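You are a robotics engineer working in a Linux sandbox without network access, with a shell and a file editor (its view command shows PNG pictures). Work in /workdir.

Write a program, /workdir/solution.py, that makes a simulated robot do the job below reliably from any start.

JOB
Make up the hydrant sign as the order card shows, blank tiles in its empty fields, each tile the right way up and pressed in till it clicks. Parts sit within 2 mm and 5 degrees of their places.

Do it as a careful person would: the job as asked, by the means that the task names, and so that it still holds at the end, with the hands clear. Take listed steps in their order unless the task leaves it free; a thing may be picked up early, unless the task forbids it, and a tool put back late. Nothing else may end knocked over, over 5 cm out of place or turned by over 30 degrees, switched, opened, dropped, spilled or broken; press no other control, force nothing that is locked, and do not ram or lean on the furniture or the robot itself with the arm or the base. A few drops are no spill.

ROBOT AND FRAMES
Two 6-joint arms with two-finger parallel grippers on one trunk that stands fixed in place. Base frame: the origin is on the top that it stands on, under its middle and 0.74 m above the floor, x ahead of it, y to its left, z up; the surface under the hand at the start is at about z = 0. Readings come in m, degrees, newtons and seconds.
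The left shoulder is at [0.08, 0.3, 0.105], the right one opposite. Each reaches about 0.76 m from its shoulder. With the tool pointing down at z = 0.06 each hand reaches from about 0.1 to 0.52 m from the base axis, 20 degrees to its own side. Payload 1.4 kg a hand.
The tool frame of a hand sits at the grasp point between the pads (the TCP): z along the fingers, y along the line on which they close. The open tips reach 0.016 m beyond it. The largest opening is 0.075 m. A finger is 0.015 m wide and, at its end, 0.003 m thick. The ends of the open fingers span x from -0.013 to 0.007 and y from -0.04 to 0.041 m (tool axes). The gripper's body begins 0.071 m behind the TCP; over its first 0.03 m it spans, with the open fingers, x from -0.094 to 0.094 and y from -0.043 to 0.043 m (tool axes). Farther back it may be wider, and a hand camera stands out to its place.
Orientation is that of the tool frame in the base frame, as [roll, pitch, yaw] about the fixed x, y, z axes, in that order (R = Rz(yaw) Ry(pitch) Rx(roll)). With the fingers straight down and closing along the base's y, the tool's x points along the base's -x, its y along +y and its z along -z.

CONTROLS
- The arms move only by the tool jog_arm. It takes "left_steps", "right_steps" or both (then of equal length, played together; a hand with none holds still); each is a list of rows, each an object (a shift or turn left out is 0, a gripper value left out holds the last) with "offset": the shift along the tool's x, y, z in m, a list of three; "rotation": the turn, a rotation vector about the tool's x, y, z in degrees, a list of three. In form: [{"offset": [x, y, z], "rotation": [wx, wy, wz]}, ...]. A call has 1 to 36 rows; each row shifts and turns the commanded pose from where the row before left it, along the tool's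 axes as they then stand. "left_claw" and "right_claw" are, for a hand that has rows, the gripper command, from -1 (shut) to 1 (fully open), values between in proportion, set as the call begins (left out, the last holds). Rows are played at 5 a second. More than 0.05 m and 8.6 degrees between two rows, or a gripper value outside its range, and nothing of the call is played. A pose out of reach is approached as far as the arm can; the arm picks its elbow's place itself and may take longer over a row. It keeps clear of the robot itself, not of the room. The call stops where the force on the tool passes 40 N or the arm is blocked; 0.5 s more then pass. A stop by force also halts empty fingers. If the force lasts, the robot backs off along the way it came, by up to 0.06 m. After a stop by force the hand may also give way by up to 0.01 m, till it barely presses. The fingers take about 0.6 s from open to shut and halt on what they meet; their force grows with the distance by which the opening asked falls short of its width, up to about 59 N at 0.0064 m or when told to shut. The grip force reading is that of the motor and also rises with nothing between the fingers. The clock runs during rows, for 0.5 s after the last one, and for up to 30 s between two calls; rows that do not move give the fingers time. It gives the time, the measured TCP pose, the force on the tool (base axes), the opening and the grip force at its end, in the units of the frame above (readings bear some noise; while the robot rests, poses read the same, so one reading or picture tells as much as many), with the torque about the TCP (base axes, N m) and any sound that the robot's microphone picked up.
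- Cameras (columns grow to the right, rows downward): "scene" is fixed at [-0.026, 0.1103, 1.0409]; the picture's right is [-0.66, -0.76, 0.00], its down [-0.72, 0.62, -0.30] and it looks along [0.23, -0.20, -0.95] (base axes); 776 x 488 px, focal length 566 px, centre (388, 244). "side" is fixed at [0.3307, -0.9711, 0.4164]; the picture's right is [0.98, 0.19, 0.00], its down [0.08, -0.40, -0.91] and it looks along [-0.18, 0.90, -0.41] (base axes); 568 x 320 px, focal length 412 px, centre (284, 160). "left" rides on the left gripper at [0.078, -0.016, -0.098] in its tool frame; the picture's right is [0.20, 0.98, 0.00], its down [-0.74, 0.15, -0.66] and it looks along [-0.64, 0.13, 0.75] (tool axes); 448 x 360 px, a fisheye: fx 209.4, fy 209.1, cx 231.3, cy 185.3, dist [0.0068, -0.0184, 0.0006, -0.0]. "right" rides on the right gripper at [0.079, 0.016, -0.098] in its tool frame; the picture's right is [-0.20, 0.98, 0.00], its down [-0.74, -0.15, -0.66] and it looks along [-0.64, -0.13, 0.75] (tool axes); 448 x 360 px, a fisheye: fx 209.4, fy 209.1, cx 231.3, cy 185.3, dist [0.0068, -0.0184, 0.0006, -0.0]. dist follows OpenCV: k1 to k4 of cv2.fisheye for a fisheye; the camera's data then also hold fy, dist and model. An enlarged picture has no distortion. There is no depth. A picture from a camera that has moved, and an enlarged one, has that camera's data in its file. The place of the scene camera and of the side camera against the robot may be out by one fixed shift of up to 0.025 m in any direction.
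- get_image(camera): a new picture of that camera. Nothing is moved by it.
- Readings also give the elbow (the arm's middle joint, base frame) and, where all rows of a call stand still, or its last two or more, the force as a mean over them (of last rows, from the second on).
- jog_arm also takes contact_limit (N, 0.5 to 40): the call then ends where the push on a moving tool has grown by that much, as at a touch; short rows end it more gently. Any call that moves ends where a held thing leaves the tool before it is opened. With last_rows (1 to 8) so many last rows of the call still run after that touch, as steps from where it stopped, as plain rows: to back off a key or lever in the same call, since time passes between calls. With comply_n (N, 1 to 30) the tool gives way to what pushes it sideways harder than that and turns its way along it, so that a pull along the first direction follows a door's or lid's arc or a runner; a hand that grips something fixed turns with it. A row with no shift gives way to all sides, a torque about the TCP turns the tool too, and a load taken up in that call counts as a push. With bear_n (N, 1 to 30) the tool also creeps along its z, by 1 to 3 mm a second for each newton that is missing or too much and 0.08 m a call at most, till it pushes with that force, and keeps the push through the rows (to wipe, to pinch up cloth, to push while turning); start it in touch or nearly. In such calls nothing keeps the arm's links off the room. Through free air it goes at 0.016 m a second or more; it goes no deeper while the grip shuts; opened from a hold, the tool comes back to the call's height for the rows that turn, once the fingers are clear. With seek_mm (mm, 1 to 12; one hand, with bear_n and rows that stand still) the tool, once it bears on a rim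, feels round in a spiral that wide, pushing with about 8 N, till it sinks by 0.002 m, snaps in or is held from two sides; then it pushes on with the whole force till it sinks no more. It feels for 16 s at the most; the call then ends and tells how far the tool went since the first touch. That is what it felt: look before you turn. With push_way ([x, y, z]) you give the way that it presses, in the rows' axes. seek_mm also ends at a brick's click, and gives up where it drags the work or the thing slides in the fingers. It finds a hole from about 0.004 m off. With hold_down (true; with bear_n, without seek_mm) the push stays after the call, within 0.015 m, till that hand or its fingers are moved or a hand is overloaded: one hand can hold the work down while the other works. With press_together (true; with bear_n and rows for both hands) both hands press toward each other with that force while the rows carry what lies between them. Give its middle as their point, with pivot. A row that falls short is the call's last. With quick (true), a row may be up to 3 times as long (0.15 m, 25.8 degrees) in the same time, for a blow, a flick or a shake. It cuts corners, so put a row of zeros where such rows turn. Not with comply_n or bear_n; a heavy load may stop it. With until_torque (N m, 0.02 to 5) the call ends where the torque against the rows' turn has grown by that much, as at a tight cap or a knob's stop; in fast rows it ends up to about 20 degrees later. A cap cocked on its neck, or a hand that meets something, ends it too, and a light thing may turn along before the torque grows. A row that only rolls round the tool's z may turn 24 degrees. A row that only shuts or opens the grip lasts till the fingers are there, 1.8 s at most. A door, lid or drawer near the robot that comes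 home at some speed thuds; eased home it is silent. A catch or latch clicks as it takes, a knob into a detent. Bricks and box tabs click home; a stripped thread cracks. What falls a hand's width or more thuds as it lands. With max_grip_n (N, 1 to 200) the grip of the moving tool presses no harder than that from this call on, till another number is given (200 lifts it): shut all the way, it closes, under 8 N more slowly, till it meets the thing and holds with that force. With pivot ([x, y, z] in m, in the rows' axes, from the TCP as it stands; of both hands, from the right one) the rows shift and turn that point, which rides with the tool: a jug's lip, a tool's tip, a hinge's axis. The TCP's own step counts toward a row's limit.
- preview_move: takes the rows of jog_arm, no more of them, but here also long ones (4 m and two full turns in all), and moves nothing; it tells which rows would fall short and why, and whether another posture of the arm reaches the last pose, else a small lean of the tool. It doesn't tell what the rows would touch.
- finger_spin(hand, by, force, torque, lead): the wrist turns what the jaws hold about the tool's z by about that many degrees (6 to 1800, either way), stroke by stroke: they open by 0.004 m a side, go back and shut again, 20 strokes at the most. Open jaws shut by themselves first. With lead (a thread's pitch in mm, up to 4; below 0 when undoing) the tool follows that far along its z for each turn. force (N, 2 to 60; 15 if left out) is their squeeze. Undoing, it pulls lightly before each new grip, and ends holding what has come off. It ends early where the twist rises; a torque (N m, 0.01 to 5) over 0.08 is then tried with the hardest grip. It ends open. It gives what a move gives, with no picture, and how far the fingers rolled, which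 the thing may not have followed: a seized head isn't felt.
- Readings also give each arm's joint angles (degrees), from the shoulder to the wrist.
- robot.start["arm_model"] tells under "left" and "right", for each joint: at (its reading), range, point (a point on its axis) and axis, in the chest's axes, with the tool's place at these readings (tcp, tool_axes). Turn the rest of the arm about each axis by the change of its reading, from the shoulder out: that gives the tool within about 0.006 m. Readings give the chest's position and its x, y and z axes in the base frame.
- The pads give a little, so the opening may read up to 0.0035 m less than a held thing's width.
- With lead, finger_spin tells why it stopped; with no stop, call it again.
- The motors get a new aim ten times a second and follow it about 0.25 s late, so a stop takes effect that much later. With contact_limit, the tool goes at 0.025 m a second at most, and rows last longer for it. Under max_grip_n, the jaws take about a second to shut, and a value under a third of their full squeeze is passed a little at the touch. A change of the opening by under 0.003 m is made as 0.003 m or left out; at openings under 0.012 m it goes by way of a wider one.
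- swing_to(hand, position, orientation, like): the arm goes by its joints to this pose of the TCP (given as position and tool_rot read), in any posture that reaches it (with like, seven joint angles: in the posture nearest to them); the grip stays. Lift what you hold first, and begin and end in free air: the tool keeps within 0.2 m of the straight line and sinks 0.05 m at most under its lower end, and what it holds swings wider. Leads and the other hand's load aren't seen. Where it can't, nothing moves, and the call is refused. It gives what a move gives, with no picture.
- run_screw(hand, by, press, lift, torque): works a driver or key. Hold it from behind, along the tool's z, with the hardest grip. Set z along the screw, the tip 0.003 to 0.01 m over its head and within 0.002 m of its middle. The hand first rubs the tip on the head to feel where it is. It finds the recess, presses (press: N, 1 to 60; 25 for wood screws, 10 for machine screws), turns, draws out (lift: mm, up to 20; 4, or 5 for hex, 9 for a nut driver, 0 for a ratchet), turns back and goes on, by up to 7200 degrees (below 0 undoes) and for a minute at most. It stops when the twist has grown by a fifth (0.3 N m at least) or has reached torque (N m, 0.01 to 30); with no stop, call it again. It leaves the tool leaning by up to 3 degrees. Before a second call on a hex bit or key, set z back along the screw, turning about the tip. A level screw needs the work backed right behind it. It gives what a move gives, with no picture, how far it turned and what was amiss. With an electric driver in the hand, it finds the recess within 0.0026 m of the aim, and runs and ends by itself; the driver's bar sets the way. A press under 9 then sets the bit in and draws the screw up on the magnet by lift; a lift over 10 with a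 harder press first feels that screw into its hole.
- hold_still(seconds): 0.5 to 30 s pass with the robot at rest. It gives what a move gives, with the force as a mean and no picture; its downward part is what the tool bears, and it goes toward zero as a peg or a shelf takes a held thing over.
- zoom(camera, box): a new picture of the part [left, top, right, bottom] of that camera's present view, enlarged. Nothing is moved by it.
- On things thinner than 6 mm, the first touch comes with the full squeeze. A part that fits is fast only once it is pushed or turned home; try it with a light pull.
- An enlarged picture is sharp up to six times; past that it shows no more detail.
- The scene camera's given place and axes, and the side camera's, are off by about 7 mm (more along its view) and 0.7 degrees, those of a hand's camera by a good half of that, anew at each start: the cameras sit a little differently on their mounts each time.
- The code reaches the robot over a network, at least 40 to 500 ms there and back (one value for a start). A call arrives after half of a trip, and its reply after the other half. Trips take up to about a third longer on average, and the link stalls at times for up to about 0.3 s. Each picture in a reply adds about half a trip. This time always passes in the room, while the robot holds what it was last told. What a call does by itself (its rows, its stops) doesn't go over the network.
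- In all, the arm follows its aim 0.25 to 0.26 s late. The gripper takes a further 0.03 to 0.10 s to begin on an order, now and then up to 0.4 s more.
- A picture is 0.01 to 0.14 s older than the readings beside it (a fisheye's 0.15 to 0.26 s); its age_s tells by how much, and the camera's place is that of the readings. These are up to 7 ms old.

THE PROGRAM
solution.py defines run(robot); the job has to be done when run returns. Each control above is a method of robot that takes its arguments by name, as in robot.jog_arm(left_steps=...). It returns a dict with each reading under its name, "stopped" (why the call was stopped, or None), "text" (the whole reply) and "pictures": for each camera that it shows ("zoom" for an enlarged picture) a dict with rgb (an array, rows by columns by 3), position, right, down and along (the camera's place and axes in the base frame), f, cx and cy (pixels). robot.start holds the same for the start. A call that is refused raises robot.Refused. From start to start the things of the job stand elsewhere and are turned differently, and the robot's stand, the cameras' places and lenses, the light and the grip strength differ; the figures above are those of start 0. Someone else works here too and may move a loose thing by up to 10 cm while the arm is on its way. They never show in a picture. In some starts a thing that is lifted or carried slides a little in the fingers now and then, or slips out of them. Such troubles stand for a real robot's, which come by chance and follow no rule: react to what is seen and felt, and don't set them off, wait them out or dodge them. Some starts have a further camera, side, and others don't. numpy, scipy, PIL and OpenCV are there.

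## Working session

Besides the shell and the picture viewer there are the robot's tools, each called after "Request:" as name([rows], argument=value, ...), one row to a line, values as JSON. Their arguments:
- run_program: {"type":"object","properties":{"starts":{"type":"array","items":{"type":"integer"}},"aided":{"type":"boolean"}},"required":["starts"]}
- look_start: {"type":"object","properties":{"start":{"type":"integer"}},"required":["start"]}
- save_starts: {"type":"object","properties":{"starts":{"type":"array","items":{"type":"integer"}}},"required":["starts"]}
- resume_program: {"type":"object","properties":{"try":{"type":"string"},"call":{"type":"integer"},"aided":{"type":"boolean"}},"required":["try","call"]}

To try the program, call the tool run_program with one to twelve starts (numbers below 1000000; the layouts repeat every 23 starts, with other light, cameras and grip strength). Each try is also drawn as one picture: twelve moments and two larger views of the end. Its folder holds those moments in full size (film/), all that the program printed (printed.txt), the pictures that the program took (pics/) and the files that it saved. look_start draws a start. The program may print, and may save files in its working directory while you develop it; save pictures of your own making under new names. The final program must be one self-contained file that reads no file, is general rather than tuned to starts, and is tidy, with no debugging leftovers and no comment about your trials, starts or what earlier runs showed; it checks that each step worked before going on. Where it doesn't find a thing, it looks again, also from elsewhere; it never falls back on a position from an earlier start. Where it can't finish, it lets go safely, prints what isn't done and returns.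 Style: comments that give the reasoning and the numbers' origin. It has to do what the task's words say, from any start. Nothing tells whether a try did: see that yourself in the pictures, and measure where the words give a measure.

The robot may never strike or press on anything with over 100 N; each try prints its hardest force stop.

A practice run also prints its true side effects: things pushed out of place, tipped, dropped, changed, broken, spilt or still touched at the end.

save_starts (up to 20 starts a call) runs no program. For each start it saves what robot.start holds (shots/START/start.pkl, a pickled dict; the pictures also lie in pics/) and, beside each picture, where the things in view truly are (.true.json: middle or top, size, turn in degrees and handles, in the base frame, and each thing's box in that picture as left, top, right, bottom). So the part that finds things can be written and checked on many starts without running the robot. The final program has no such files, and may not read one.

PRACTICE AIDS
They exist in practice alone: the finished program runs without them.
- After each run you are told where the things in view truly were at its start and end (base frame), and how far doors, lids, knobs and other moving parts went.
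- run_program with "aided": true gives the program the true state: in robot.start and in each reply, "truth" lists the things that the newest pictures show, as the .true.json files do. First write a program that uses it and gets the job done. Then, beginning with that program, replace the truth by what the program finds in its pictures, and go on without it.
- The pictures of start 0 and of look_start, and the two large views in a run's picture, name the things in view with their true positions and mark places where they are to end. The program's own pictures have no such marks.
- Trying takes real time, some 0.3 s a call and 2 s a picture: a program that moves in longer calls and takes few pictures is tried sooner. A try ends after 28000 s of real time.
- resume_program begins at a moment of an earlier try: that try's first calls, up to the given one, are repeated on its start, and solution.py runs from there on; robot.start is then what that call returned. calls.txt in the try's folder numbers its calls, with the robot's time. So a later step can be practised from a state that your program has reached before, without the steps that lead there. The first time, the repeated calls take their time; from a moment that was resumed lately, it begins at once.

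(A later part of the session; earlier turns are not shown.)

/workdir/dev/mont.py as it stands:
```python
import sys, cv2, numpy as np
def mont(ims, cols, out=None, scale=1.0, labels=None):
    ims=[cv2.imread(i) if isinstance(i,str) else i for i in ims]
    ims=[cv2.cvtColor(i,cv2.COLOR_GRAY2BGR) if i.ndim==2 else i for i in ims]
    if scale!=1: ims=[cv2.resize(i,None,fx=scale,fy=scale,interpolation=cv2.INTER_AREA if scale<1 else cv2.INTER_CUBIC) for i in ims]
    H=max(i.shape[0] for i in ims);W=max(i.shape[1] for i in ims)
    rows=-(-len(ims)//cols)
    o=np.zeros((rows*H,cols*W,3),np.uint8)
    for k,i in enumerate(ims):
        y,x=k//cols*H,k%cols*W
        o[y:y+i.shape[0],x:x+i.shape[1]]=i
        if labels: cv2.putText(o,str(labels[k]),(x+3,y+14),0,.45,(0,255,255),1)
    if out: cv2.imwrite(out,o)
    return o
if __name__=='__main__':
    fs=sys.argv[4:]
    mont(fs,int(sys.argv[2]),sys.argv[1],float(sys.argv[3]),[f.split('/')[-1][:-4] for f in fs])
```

```bash
cd /workdir && python3 dev/mont.py view/m.jpg 3 0.8 runs/035_start67/o0265_tiles.jpg runs/035_start67/o0268_near.jpg runs/035_start67/o0292_near.jpg runs/035_start67/o0337_near.jpg runs/035_start67/o0355_near.jpg runs/035_start67/o0317_near.jpg; grep -E "^\[(267|270|273|276|279|291|336|354) " runs/035_start67/out.txt | cut -c1-260; grep -E "right (cal|sight)|tips" runs/035_start67/out.txt | cut -c1-200 | tail -12;  grep -E "right cal" runs/034_start67/out.txt | cut -c1-200 | tail -2
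```

```text
[267 351s] creep [ 72.25   0.7  123.66  54.43  91.39 -18.75] move [ 0.35  1.92  2.98 -4.46  0.18  0.2 ] used [ 0.3   0.54  0.48 -0.36  0.18  0.3 ] lag [ 0.1   0.47  0.76 -0.66 -0.03  0.15] miss [-0.47  0.15 -0.94  0.17  0.15 -0.06]
[270 354s] creep [ 72.71   2.08 124.21  53.87  91.74 -18.5 ] move [ 0.13  0.75  2.54 -4.33 -0.22  0.2 ] used [ 0.3   0.51  0.59 -0.48 -0.18  0.3 ] lag [-0.04  0.33  1.18 -1.56 -0.28  0.13] miss [ 0.78  1.44 -2.09 -0.12  0.67 -0.17]
[273 358s] creep [ 72.94   1.79 124.35  53.97  91.61 -18.27] move [-0.12  1.13  2.53 -4.74 -0.14 -0.01] used [-0.3   0.44  0.83 -0.65 -0.18 -0.  ] lag [-0.36  0.56  1.36 -1.8  -0.23 -0.25] miss [ 1.27  0.69 -3.02 -0.1   0.49  0.19]
[276 361s] creep [ 72.78   1.61 124.58  53.82  91.58 -18.12] move [-0.21  1.23  2.45 -4.78 -0.16 -0.17] used [-0.3   0.49  0.98 -0.75 -0.18 -0.3 ] lag [-0.37  0.7   1.53 -2.27 -0.12 -0.43] miss [ 2.37  1.36 -3.66 -0.29  0.69  0.06]
[279 365s] creep [ 72.52   1.33 124.68  53.55  91.33 -18.28] move [-0.04  1.45  2.53 -4.72  0.05 -0.07] used [-0.    0.57  1.07 -0.81  0.   -0.  ] lag [-0.17  1.08  1.38 -2.26 -0.02 -0.2 ] miss [ 2.96  1.76 -3.85 -0.18  0.6   0.03]
[291 378s] creep [ 72.72   1.32 124.41  53.3   91.36 -18.28] move [-0.29  1.17  3.13 -4.86 -0.15 -0.16] used [-0.3   0.96  1.18 -0.89 -0.18 -0.3 ] lag [-0.37  0.77  2.21 -2.72 -0.26 -0.44] miss [ 1.56  0.68 -4.02 -0.24  0.98  0.08]
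[336 454s] creep [ 79.2   -4.21 127.89  54.98  91.24 -56.81] move [ 0.33  2.3   3.26 -4.99  0.32  0.16] used [ 0.3   0.84  1.19 -0.9   0.18  0.3 ] lag [ 0.17  0.95  1.24 -1.77  0.02 -0.1 ] miss [ 1.69  2.92 -1.05 -0.5   0.53  0.27]
[354 474s] creep [ 80.59  -4.79 130.91  54.12  91.28 -56.81] move [-0.04  1.16  2.65 -5.1  -0.29 -0.27] used [-0.    1.3   1.2  -0.9  -0.18 -0.3 ] lag [ 0.02  1.87  1.63 -3.07 -0.3  -0.41] miss [ 3.37  4.62 -4.41 -0.91  0.74  0.14]
[75 75s] right sight 1.0 [ 62.18  39.4   64.85  75.77  91.47 -29.1 ]
[75 75s] right cal [  1.27   0.16  -0.76  -1.57   0.47  -2.72   4.66   4.78   0.33  -0.14   0.08 317.27 -13.55  16.85 -89.63] rms 0.9
[79 79s] right sight 1.0 [ 52.59  16.02  99.31  64.73  91.52 -38.27]
[79 79s] right cal [  1.04  -0.01  -0.42  -1.59   0.19  -2.36   4.48   5.87   0.39  -0.14   0.   317.13 -13.59  18.29 -89.31] rms 0.96
[79 79s] tips 6 [ 3.    9.71  4.67 37.07] [110.36 337.91 339.78 311.65]
[81 80s] tips 7 [ 9.99 19.61  4.54 37.08] [118.87 348.65 339.78 311.65]
[83 82s] tips 8 [10.12 19.58  0.11  0.69] [117.9  348.8  339.77 311.65]
[85 83s] tips 9 [ 9.29 12.11  0.11  0.69] [117.9  348.79 339.77 311.65]
[87 84s] tips 10 [ 7.46 12.48  0.09  0.9 ] [117.89 348.76 339.62 311.6 ]
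[89 85s] tips 11 [ 7.46 12.48  0.09  0.9 ] [117.89 348.76 339.62 311.6 ]
[91 86s] tips 12 [1.58 1.2  0.09 0.9 ] [118.6  349.85 339.62 311.6 ]
[91 86s] right cal [  0.    -0.18   0.93  -1.58   0.03  -1.11   0.32  17.7    0.25   0.13  -0.32 314.9  -12.53  14.46 -88.75] rms 1.78
[62 78s] right cal [  0.88   0.16  -0.4   -1.6    0.17  -2.35   4.51   6.1    0.38  -0.15  -0.01 316.78 -14.04  18.51 -89.31] rms 0.99
[78 87s] right cal [  0.66  -0.02   0.03  -1.61   0.41  -3.17   1.87  10.91   0.35  -0.02  -0.18 316.95 -13.98  15.44 -89.33] rms 1.04
```

View /workdir/view/m.jpg

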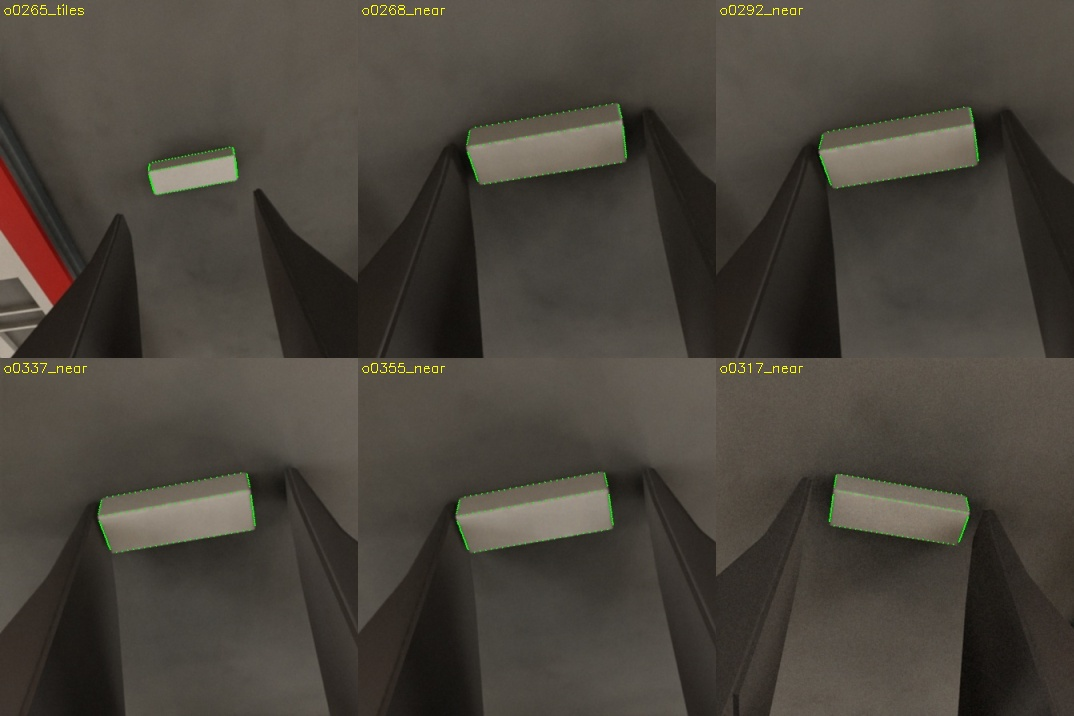

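```bash
cd /workdir; wc -l src/*; cat src/00_head.py src/10_geom.py src/30_arm.py
```

```text
    59 src/00_head.py
    94 src/10_geom.py
   458 src/20_vision.py
   290 src/30_arm.py
   506 src/40_job.py
   251 src/50_handle.py
   389 src/60_plan.py
  2047 total
"""Make up a hydrant sign from loose tiles as its order card shows.

1. The scene camera finds the sign. Its middle is the origin of all places: x runs to the right of its
   print, y to the top, z up from its face. Lengths are in mm, angles in degrees.
2. The card is read as a picture of ink for each field, and the tiles are matched to these pictures.
3. The arms' readings are several degrees out, and a recess has only half a millimetre of play. So each
   arm first learns its own errors by looking at the sign, and its camera guides each pick and placing.
4. A tile is dipped into its recess by a corner, slid against two walls, levelled, and pressed till it
   snaps. One that no arm can take straight to its field is first laid where an arm can.
5. After a mishap the hand is emptied, all tiles are found anew, and the plan is made again.
"""
from contextlib import contextmanager, suppress
from functools import cache
from itertools import cycle, islice, product

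import cv2
import numpy as np
from scipy.ndimage import binary_fill_holes, gaussian_filter1d
from scipy.optimize import least_squares, linear_sum_assignment, linprog
from scipy.spatial.transform import Rotation

# ---------------------------------------------------------------------------
# The parts. Their sizes are measured in enlarged pictures of them.
# ---------------------------------------------------------------------------
SIGN = (250.0, 200.0)  # to the outside of the red border
WHITE = (214.0, 164.0)  # to its inside
BAR, STEM = (0, 25.0, (201.8, 5.8)), (0, -3.9, (5.8, 52.0))  # the middle and size of the black T's two strokes
SIGN_HEIGHT = 16.3  # of its face over the table
TABLE = -SIGN_HEIGHT
HOLDER = (292.0, 208.0)  # the plate that the sign is fixed on
STAND = [(HOLDER, -10.3), ((282.0, 62.0), 0.0), (SIGN, 0.0)]  # size and top of that plate, its clamps and the sign

WIDE, NARROW, NUMBER = (25.0, 38.0), (12.0, 38.0), (50.0, 24.0)  # tiles for a character, a comma, the sign's number
THICK = 9.0  # of every tile
ROUNDING = 0.6  # the radius of a tile's edges
EDGEWISE = {(THICK, max(size), min(size)): size for size in (WIDE, NARROW, NUMBER)}  # tiles standing on a long side

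# The middle and tile of each field in reading order: four characters and the number, then three groups like "12,4".
FIELDS = [(x, 56.0, WIDE) for x in (-86.4, -49.4, -22.0, 5.4)] + [(72.0, 60.0, NUMBER)] + [
    (x + dx, y, size) for x, y in ((-53.8, -3.0), (53.8, -3.0), (0.0, -55.0))
    for dx, size in ((-34.6, WIDE), (-7.2, WIDE), (13.7, NARROW), (34.6, WIDE))]
PLAY = 0.5  # a recess is so much larger than its tile
RECESS = 2.9  # so deep a tile sinks before it is pressed
PROUD = 5.0  # so far a tile stands out of the sign once it has snapped in

CARD_SCALE = 1.224  # of the sign as the card draws it
CARD_BOARD = (-210.0, 210.0, -131.0, 171.0)  # the card's left, right, bottom and top edge from that drawing's middle

# ---------------------------------------------------------------------------
# The robot
# ---------------------------------------------------------------------------
TIPS, OPENING = 16.0, 75.0  # the fingertips beyond the TCP and their largest opening, from the robot's description
# The open fingers' front corners as the hand's camera sees them: rounded off, so a little short of the given ends.
TIP_CORNERS = np.array([(7.0, side * 38.7, TIPS - 1.8) for side in (-1, 1)])
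FOOT_PLATE = (72.0, 200.0), 20.0  # size and height of the plate under each arm, from the scene camera's picture
STIFFNESS = np.array([80.0, 80.0, 80.0, 10.0, 10.0, 10.0])  # N m a radian: each joint's torque over its lag
STICTION = np.array([0.5, 0.9, 0.8, 0.6, 0.3, 0.5])  # how far short of its aim each joint comes to rest at most
CRAMPED = 150.0  # nearer than this to its arm's axis, a hand that rises meets the shoulder
ELBOW_ROOM = 210.0  # beyond this it can also roll, with its 94 mm of rack behind and the camera in front


# ---------------------------------------------------------------------------
# Poses are 4 x 4 matrices, lengths in mm.
# ---------------------------------------------------------------------------
def pose(turn=np.eye(3), place=(0, 0, 0)):
    T = np.eye(4)
    T[:3, :3], T[:3, 3] = turn, place
    return T


def shift(x=0.0, y=0.0, z=0.0):
    return pose(place=(x, y, z))


def turn_by(vector):
    """The rotation matrix of a rotation vector in degrees."""
    return cv2.Rodrigues(np.radians(np.asarray(vector, float)))[0]


def turn_of(T):
    """The rotation vector of a pose in degrees."""
    return Rotation.from_matrix(T[:3, :3]).as_rotvec(degrees=True)


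def level(x, y, z, yaw=0.0):
    """A pose that is turned about the upright alone."""
    return pose(turn_by((0, 0, yaw)), (x, y, z))


def heading(way):
    """The yaw of a direction."""
    return np.degrees(np.arctan2(way[1], way[0]))


def yaw_of(T):
    return heading(T[:, 0])


def tilt_of(T):
    return np.degrees(np.arccos(np.clip(T[2, 2], -1, 1)))


def twist(six):
    """The pose of a shift and a rotation vector."""
    return pose(turn_by(six[3:]), six[:3])


def untwist(T):
    return np.r_[T[:3, 3], turn_of(T)]


def inverse(T):
    return pose(T[:3, :3].T, -T[:3, :3].T @ T[:3, 3])


def carry(T, points):
    """Points of a pose's own frame in the frame that the pose is given in."""
    return np.asarray(points, float) @ T[:3, :3].T + T[:3, 3]


def norm(vector):
    return float(np.linalg.norm(vector))


def height_of(size):
    """A size has a third number only if that is not a tile's thickness."""
    return size[2] if len(size) > 2 else THICK


def on_edge(size):
    """The size of a tile that stands on a long side."""
    return THICK, max(size), min(size)


def box_corners(size, top=0.0):
    """The corners of a tile; its frame lies in the middle of its upper face."""
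    return np.array([(x * size[0] / 2, y * size[1] / 2, z) for z in (top, top - height_of(size))
                     for x, y in ((-1, 1), (1, 1), (1, -1), (-1, -1))])


def rectangle_distance(points, size):
    """How far points lie outside a rectangle round the origin; negative inside."""
    beyond = np.abs(points[..., :2]) - np.array(size[:2]) / 2
    return np.linalg.norm(np.maximum(beyond, 0), axis=-1) + np.minimum(beyond.max(-1), 0)


def lying(size, place):
    """The pose of a tile on the table, right under or over a given one."""
    return level(*place[:2, 3], TABLE + height_of(size), yaw_of(place))


HALF_TURN = level(0, 0, 0, 180)
POINT_DOWN = np.diag([1.0, -1.0, -1.0, 1.0])


# ---------------------------------------------------------------------------
# The arms
# ---------------------------------------------------------------------------
class Trouble(Exception):
    """A step did not work out."""


def finger_points(opening, side):
    """The outer shape of a finger as (x, thickness, height over its tip), from pictures of its side."""
    shape = np.array([(7, 3, 0), (0, 3, 0), (-8, 3, 0), (7, 0, 0), (-8, 0, 0), (-12, 4, 4), (-17, 6, 10), (7, 11, 25),
                      (-28, 10, 22), (-52, 20, 40), (-94, 28, 50), (7, 30, 60), (-45, 30, 60), (-94, 30, 90)], float)
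    return np.c_[shape[:, 0], side * (opening / 2 + shape[:, 1]), TIPS - shape[:, 2]]


def find_tip_corners(picture, brightest, mount, shade):
    """The pixels of the open fingers' front corners; `brightest` shows them dark on a light ground.

    Each is the point of the dark patch that lies farthest out, taken in a fivefold enlargement.
    `shade` says where between dark (0) and light (1) the patch ends.
    """
    view, corners, half = inverse(mount), [], 32
    for corner in TIP_CORNERS:
        here, beside, beyond = picture.pixels(view, corner + np.array([(0, 0, 0), (0, 1, 0), (0, 0, 1)]))
        out = (beside - here)[::-1] * (-1, 1) / norm(beside - here)
        out *= np.sign(out @ (beyond - here))
        patch = cv2.getRectSubPix(brightest, (2 * half + 1,) * 2, tuple(here))
        patch = cv2.resize(patch, None, fx=5, fy=5, interpolation=cv2.INTER_CUBIC)
        dark = patch < np.interp(shade, (0, 1), np.percentile(patch, (3, 70)))
        _, labels, stats, _ = cv2.connectedComponentsWithStats(dark.astype(np.uint8))
        finger = np.argwhere(labels == 1 + stats[1:, cv2.CC_STAT_AREA].argmax())[:, ::-1]
        finger = (finger - 2) / 5 - half
        reach = finger @ out
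        end = finger[reach > reach.max() - 1.5].mean(0)
        corners.append(here + end + out * (reach.max() - end @ out))
    return np.array(corners)


def row_between(start, end):
    """The row of jog_arm from one tool pose to another."""
    step = untwist(inverse(start) @ end)
    return {"offset": (step[:3] / 1000).tolist(), "rotation": step[3:].tolist()}


class Arm:
    """One arm. Poses are those of the true tool in the sign's frame, angles are the motors' readings."""

    TURNING = [0, 1, 3, 4, 5, 6]  # the third of the seven joints in the readings is fixed
    TABLE_BOX = [90, 5, 370, 230]  # of the hand's camera: as much as can be enlarged without great distortion
    CARD_BOX = [90, 10, 370, 190]  # what the fingers point at from afar
    WIDE_BOX = [130, 30, 330, 200]  # the fingertips and all below the camera
    TILE_BOX = [140, 60, 320, 240]  # from travelling height, a tile below the hand and ASTRAY round it
    SIGN_BOX = [100, 25, 360, 255]  # enough of the sign's print to fix its distance, over any field
    NEAR_BOX = [160, 105, 300, 245]  # what is between the fingers, and 40 mm round it

    def __init__(self, robot, name):
        self.robot, self.name, self.reply = robot, name, robot.start
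        model = robot.start["arm_model"][name]
        chest = pose(np.array(robot.start["chest axes"]).T, 1000 * np.array(robot.start["chest position"]))
        self.at, self.limits = (np.array(model[key])[self.TURNING] for key in ("at", "range"))
        self.points = carry(chest, 1000 * np.array(model["point"])[self.TURNING])
        axes = np.array(model["axis"])[self.TURNING] @ chest[:3, :3].T
        self.axes = axes / np.linalg.norm(axes, axis=1, keepdims=True)
        self.home = chest @ pose(Rotation.from_matrix(np.array(model["tool_axes"]).T).as_matrix(),
                                 1000 * np.array(model["tcp"]))
        self.lens = Picture(robot.start["pictures"][name])
        self.given_mount = self.mount = inverse(self.read_pose()) @ self.lens.camera
        self.offsets = np.zeros(6)  # true angles less readings
        self.sign = np.eye(4)  # the sign in the base frame, as this arm finds it
        self.sightings = []  # readings, each with the view of the sign that the camera then had
        self.tips = None  # a picture of the hand's camera, and the pixels of TIP_CORNERS in it
        self.aim = self.angles()  # what the motors were last told
        self.lags = 0.6 * np.array([-STICTION, STICTION])  # how far each joint trails, going down and going up
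        self.heard = ""  # the sounds in the replies to this arm's moves

    # -- kinematics --
    def chain(self, angles):
        """The tool in the base frame, and each joint's axis and a point on it."""
        T, axes, points = np.eye(4), [], []
        for axis, point, change in zip(self.axes, self.points, angles - self.at):
            axes.append(T[:3, :3] @ axis)
            points.append(carry(T, point))
            turn = turn_by(axis * change)
            T = T @ pose(turn, point - turn @ point)
        return T @ self.home, np.array(axes), np.array(points)

    def converge(self, goal, angles):
        """The angles near the given ones that put the model's tool on a pose in the base frame."""
        lever = 200.0  # weighs turns against shifts
        for _ in range(25):
            T, axes, points = self.chain(angles)
            miss = np.r_[goal[:3, 3] - T[:3, 3], lever * np.radians(turn_of(goal @ inverse(T)))]
            if norm(miss) < 0.01:
                return angles
            rates = np.c_[np.cross(axes, T[:3, 3] - points), lever * axes]
            step = np.degrees(np.linalg.solve(rates @ rates.T + 10 * np.eye(6), rates @ miss))
            angles = angles + step * min(1, 25 / np.abs(step).max())  # longer steps overshoot
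        return None

    def solve(self, tool, margin=2.0):
        """The readings for a tool pose, or None if a joint would be within `margin` of its end."""
        goal = self.sign @ tool
        wrist = carry(goal, (-44, 0, 0)) - self.points[0]  # the roll axis runs 44 mm beside the fingers
        angles = np.array([self.axes[0, 2] * heading(wrist), 10, 100, 70, 90, 0])  # elbow up and hand down
        T, axes, _ = self.chain(angles)
        angles[5] = turn_of(goal @ inverse(T)) @ axes[5]
        angles = self.converge(goal, angles)
        if angles is None:
            return None
        angles = (angles - self.offsets + 180) % 360 - 180
        inside = (angles >= self.limits[:, 0] + margin) & (angles <= self.limits[:, 1] - margin)
        return angles if inside.all() and angles[2] > 20 else None  # a stretched elbow cannot steer

    def reach(self, tool):
        """The readings for a tool pose. Far out the wrist does not bend enough, so the fingers may point outward."""
        axis = np.cross(self.outward(tool, 1)[:3, 3] - tool[:3, 3], (0, 0, 1))
        for lean in range(13):
            angles = self.solve(pose(turn_by(lean * axis) @ tool[:3, :3], tool[:3, 3]), margin=0.5)
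            if angles is not None:
                return angles
        raise Trouble(f"a move leaves the reach of the {self.name} arm")

    def tool(self, angles=None):
        """The tool's pose at some readings, or else at the present ones."""
        return inverse(self.sign) @ self.chain((self.angles() if angles is None else angles) + self.offsets)[0]

    def foot(self):
        """Where the arm stands."""
        return carry(inverse(self.sign), self.points[0])

    def outward(self, tool, by):
        """A tool pose moved away from the arm's foot."""
        way = (tool[:3, 3] - self.foot()) * (1, 1, 0)
        return pose(place=by * way / norm(way)) @ tool

    def radius(self, tool):
        return norm((tool[:3, 3] - self.foot())[:2])

    def lifted(self, tool, by=None):
        """A tool pose so much higher, or else high enough to travel.

        Beside the arm's foot it also lies farther out, or the rising hand would meet the shoulder. That
        begins only at a tile's height: a finger that passes a tile aslant rolls it over.
        """
        by = max(TRAVEL + TIPS - tool[2, 3], 0) if by is None else by
        return self.outward(shift(z=by) @ tool, 0.6 * max(by - THICK, 0) if self.radius(tool) < CRAMPED else 0)

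    def leaning(self, angles, force, point):
        """How far beyond `angles` the soft joints must aim to push with a force (N) at a point."""
        _, axes, points = self.chain(angles + self.offsets)
        torques = np.cross(axes, carry(self.sign, point) - points) @ (self.sign[:3, :3] @ force) / 1000
        return np.degrees(torques / STIFFNESS)

    # -- readings --
    def read_pose(self):
        turn = Rotation.from_euler("xyz", self.reply[self.name + "_tool_rot"], degrees=True).as_matrix()
        return pose(turn, 1000 * np.array(self.reply[self.name + "_position"]))

    def angles(self, read=None):
        """The joint readings, refined by the pose's reading, which has more digits."""
        coarse = np.array(self.reply[self.name + "_joint angles"])[self.TURNING]
        fine = self.converge(self.read_pose() if read is None else read, coarse)
        return coarse if fine is None else fine

    def opening(self):
        return 1000 * self.reply[self.name + "_width"]

    def force(self):
        reading = self.reply.get(self.name + "_mean force", self.reply[self.name + "_wrist_force"])
        return np.array(reading) @ self.sign[:3, :3]

    # -- moves --
    def swing(self, angles):
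        """A move by the joints. Unlike rows it names its end outright, so it also clears their drift."""
        T = self.chain(angles)[0]
        try:
            self.reply = self.robot.swing_to(
                hand=self.name, position=(T[:3, 3] / 1000).tolist(), like=np.insert(angles, 2, 0).tolist(),
                orientation=Rotation.from_matrix(T[:3, :3]).as_euler("xyz", degrees=True).tolist())
        except self.robot.Refused as refusal:
            raise Trouble(f"the {self.name} arm cannot swing there: {refusal}") from refusal
        self.aim = np.array(angles, float)

    def rows(self, path):
        """The rows along a list of angles, split to stay under the 50 mm and 8.6 degrees that a row may have."""
        rows, before = [], self.aim
        for angles in path:
            step = untwist(inverse(self.chain(before)[0]) @ self.chain(angles)[0])
            count = int(max(norm(step[:3]) / 40, norm(step[3:]) / 8)) + 1
            poses = [self.chain(part)[0] for part in np.linspace(before, angles, count + 1)]
            rows += [row_between(start, end) for start, end in zip(poses, poses[1:])]
            before = angles
        return rows

    def play(self, path, opening=None):
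        """Aim at each of the angles in turn, a fifth of a second each. Returns whether the arm got to the end."""
        rows = self.rows(path)
        claw = {} if opening is None else {self.name + "_claw": float(np.clip(2 * opening / OPENING - 1, -1, 1))}
        for first in range(0, len(rows), 36):
            self.reply = self.robot.jog_arm(**{self.name + "_steps": rows[first:first + 36]}, **claw)
            self.heard += str(self.reply.get("heard") or "")
            if self.reply["stopped"] or "out of reach" in self.reply["text"]:
                dbg('SHORT', self.reply["text"][:400])  #DBG
                self.aim = self.angles()
                with suppress(Trouble):  # close to its body the robot refuses every swing
                    self.swing(self.aim)
                return False
        self.aim = np.array(path[-1], float)
        return True

    def allows(self, way, descent):
        """Whether the robot would play a way and a descent to the end; it alone knows where the arm meets its body."""
        poses = [self.chain(angles)[0] for angles in [self.aim] + way[::-(len(way) // 30 + 1)][::-1] + descent]
        rows = [row_between(start, end) for start, end in zip(poses, poses[1:])]
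        return "fall short" not in self.robot.preview_move(**{self.name + "_steps": rows})["text"]

    def wait(self, rows, opening=None):
        self.play([self.aim] * rows, opening)

    def creep(self, goal, opening=None):
        """Go to a posture close by, each joint aiming beyond it by as much as its friction holds it back.

        That changes with the load, so every joint that has clearly moved corrects its own estimate.
        """
        now = self.angles()
        move, joints = goal - now, np.arange(6)
        way = (move > 0).astype(int)
        lag = self.lags[way, joints] * (np.abs(move) > 0.08)
        count = int(np.clip(np.abs(move)[:3].max() / 0.4, 2, 12))
        if not self.play(list(np.linspace(now, goal, count + 1)[1:] + lag) + [goal + lag] * 2, opening):
            raise Trouble(f"the {self.name} arm was stopped short of its aim")
        trailing = np.clip(self.aim - self.angles(), -1.5 * STICTION, 1.5 * STICTION)
        self.lags[way, joints] += 0.4 * (trailing - lag) * (np.abs(move) > 0.5)
        dbg('creep', now, 'move', goal - now, 'used', lag, 'lag', self.aim - self.angles(), 'miss', untwist(inverse(self.tool(goal)) @ self.tool()))  #DBG

    def straight(self, start, end, step):
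        """The angles along a straight line between two tool poses, `step` mm apart."""
        count = int(norm(end[:3, 3] - start[:3, 3]) / step) + 1
        turn, path = turn_of(end @ inverse(start)), []
        for share in np.arange(1, count + 1) / count:
            place = start[:3, 3] + share * (end[:3, 3] - start[:3, 3])
            path.append(self.reach(pose(turn_by(share * turn) @ start[:3, :3], place)))
        return path

    # -- the hand's camera --
    def look(self, box):
        """An enlarged picture, the readings it was taken at, and the view of the sign that these predict."""
        picture = Picture(self.robot.zoom(camera=self.name, box=box)["pictures"]["zoom"])
        angles = self.angles(picture.camera @ inverse(self.given_mount))
        return picture, angles, inverse(self.tool(angles) @ self.mount)

    def fingers(self):
        """The fingers' ends, their roots and the racks between them, as bodies in the camera's picture."""
        bodies = [np.array(list(product((-94, 4), (-45, 45), (-60, -75))))]
        for side, part in product((-1, 1), (slice(0, 9), slice(7, 14))):
            outer = finger_points(self.opening(), side)[part]
            bodies.append(np.r_[outer, outer * (1, 0, 1) + (0, side * self.opening() / 2, 0)])
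        return [(inverse(self.mount), corners) for corners in bodies]

    def calibrate(self):
        """Fit the joints' offsets, the camera's mount and the sign's place to all that was seen of them.

        The first joint gets no offset: it would only turn the sign's place about the arm's foot. Each miss
        counts in units of its scatter: 0.6 mm and 0.15 degrees for a view, 0.15 pixels for a fingertip.
        """
        def unpack(values):
            return np.r_[0, values[:5]], self.given_mount @ twist(values[5:11]), level(*values[11:])

        def misses(values):
            offsets, mount, sign = unpack(values)
            # The usual sizes of the errors, from the robot's description, keep unseen ones near zero.
            terms = [values[:11] / (1, 1, 4, 1.5, 1, 4, 4, 4, 0.4, 0.4, 0.4), [(values[13] - SIGN_HEIGHT) / 5]]
            for angles, view in self.sightings:
                by_joints, by_sight = self.chain(angles + offsets)[0], sign @ inverse(mount @ view)
                terms.append(untwist(inverse(by_sight) @ by_joints) / (0.6, 0.6, 0.6, 0.15, 0.15, 0.15))
            if self.tips is not None:
                picture, pixels = self.tips
                terms.append((picture.pixels(inverse(mount), TIP_CORNERS) - pixels).ravel() / 0.15)
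            return np.concatenate(terms)

        def slopes(values):
            here = misses(values)
            return np.array([misses(values + 0.01 * unit) - here for unit in np.eye(len(values))]).T / 0.01

        mounting = untwist(inverse(self.given_mount) @ self.mount)
        start = np.r_[self.offsets[1:], mounting, self.sign[:3, 3], yaw_of(self.sign)]
        fit = least_squares(misses, start, jac=slopes, x_scale=1.0, max_nfev=12)
        self.offsets, self.mount, self.sign = unpack(fit.x)
        dbg(self.name, 'cal', fit.x, 'rms', np.sqrt(np.mean(fit.fun ** 2)))  #DBG
```

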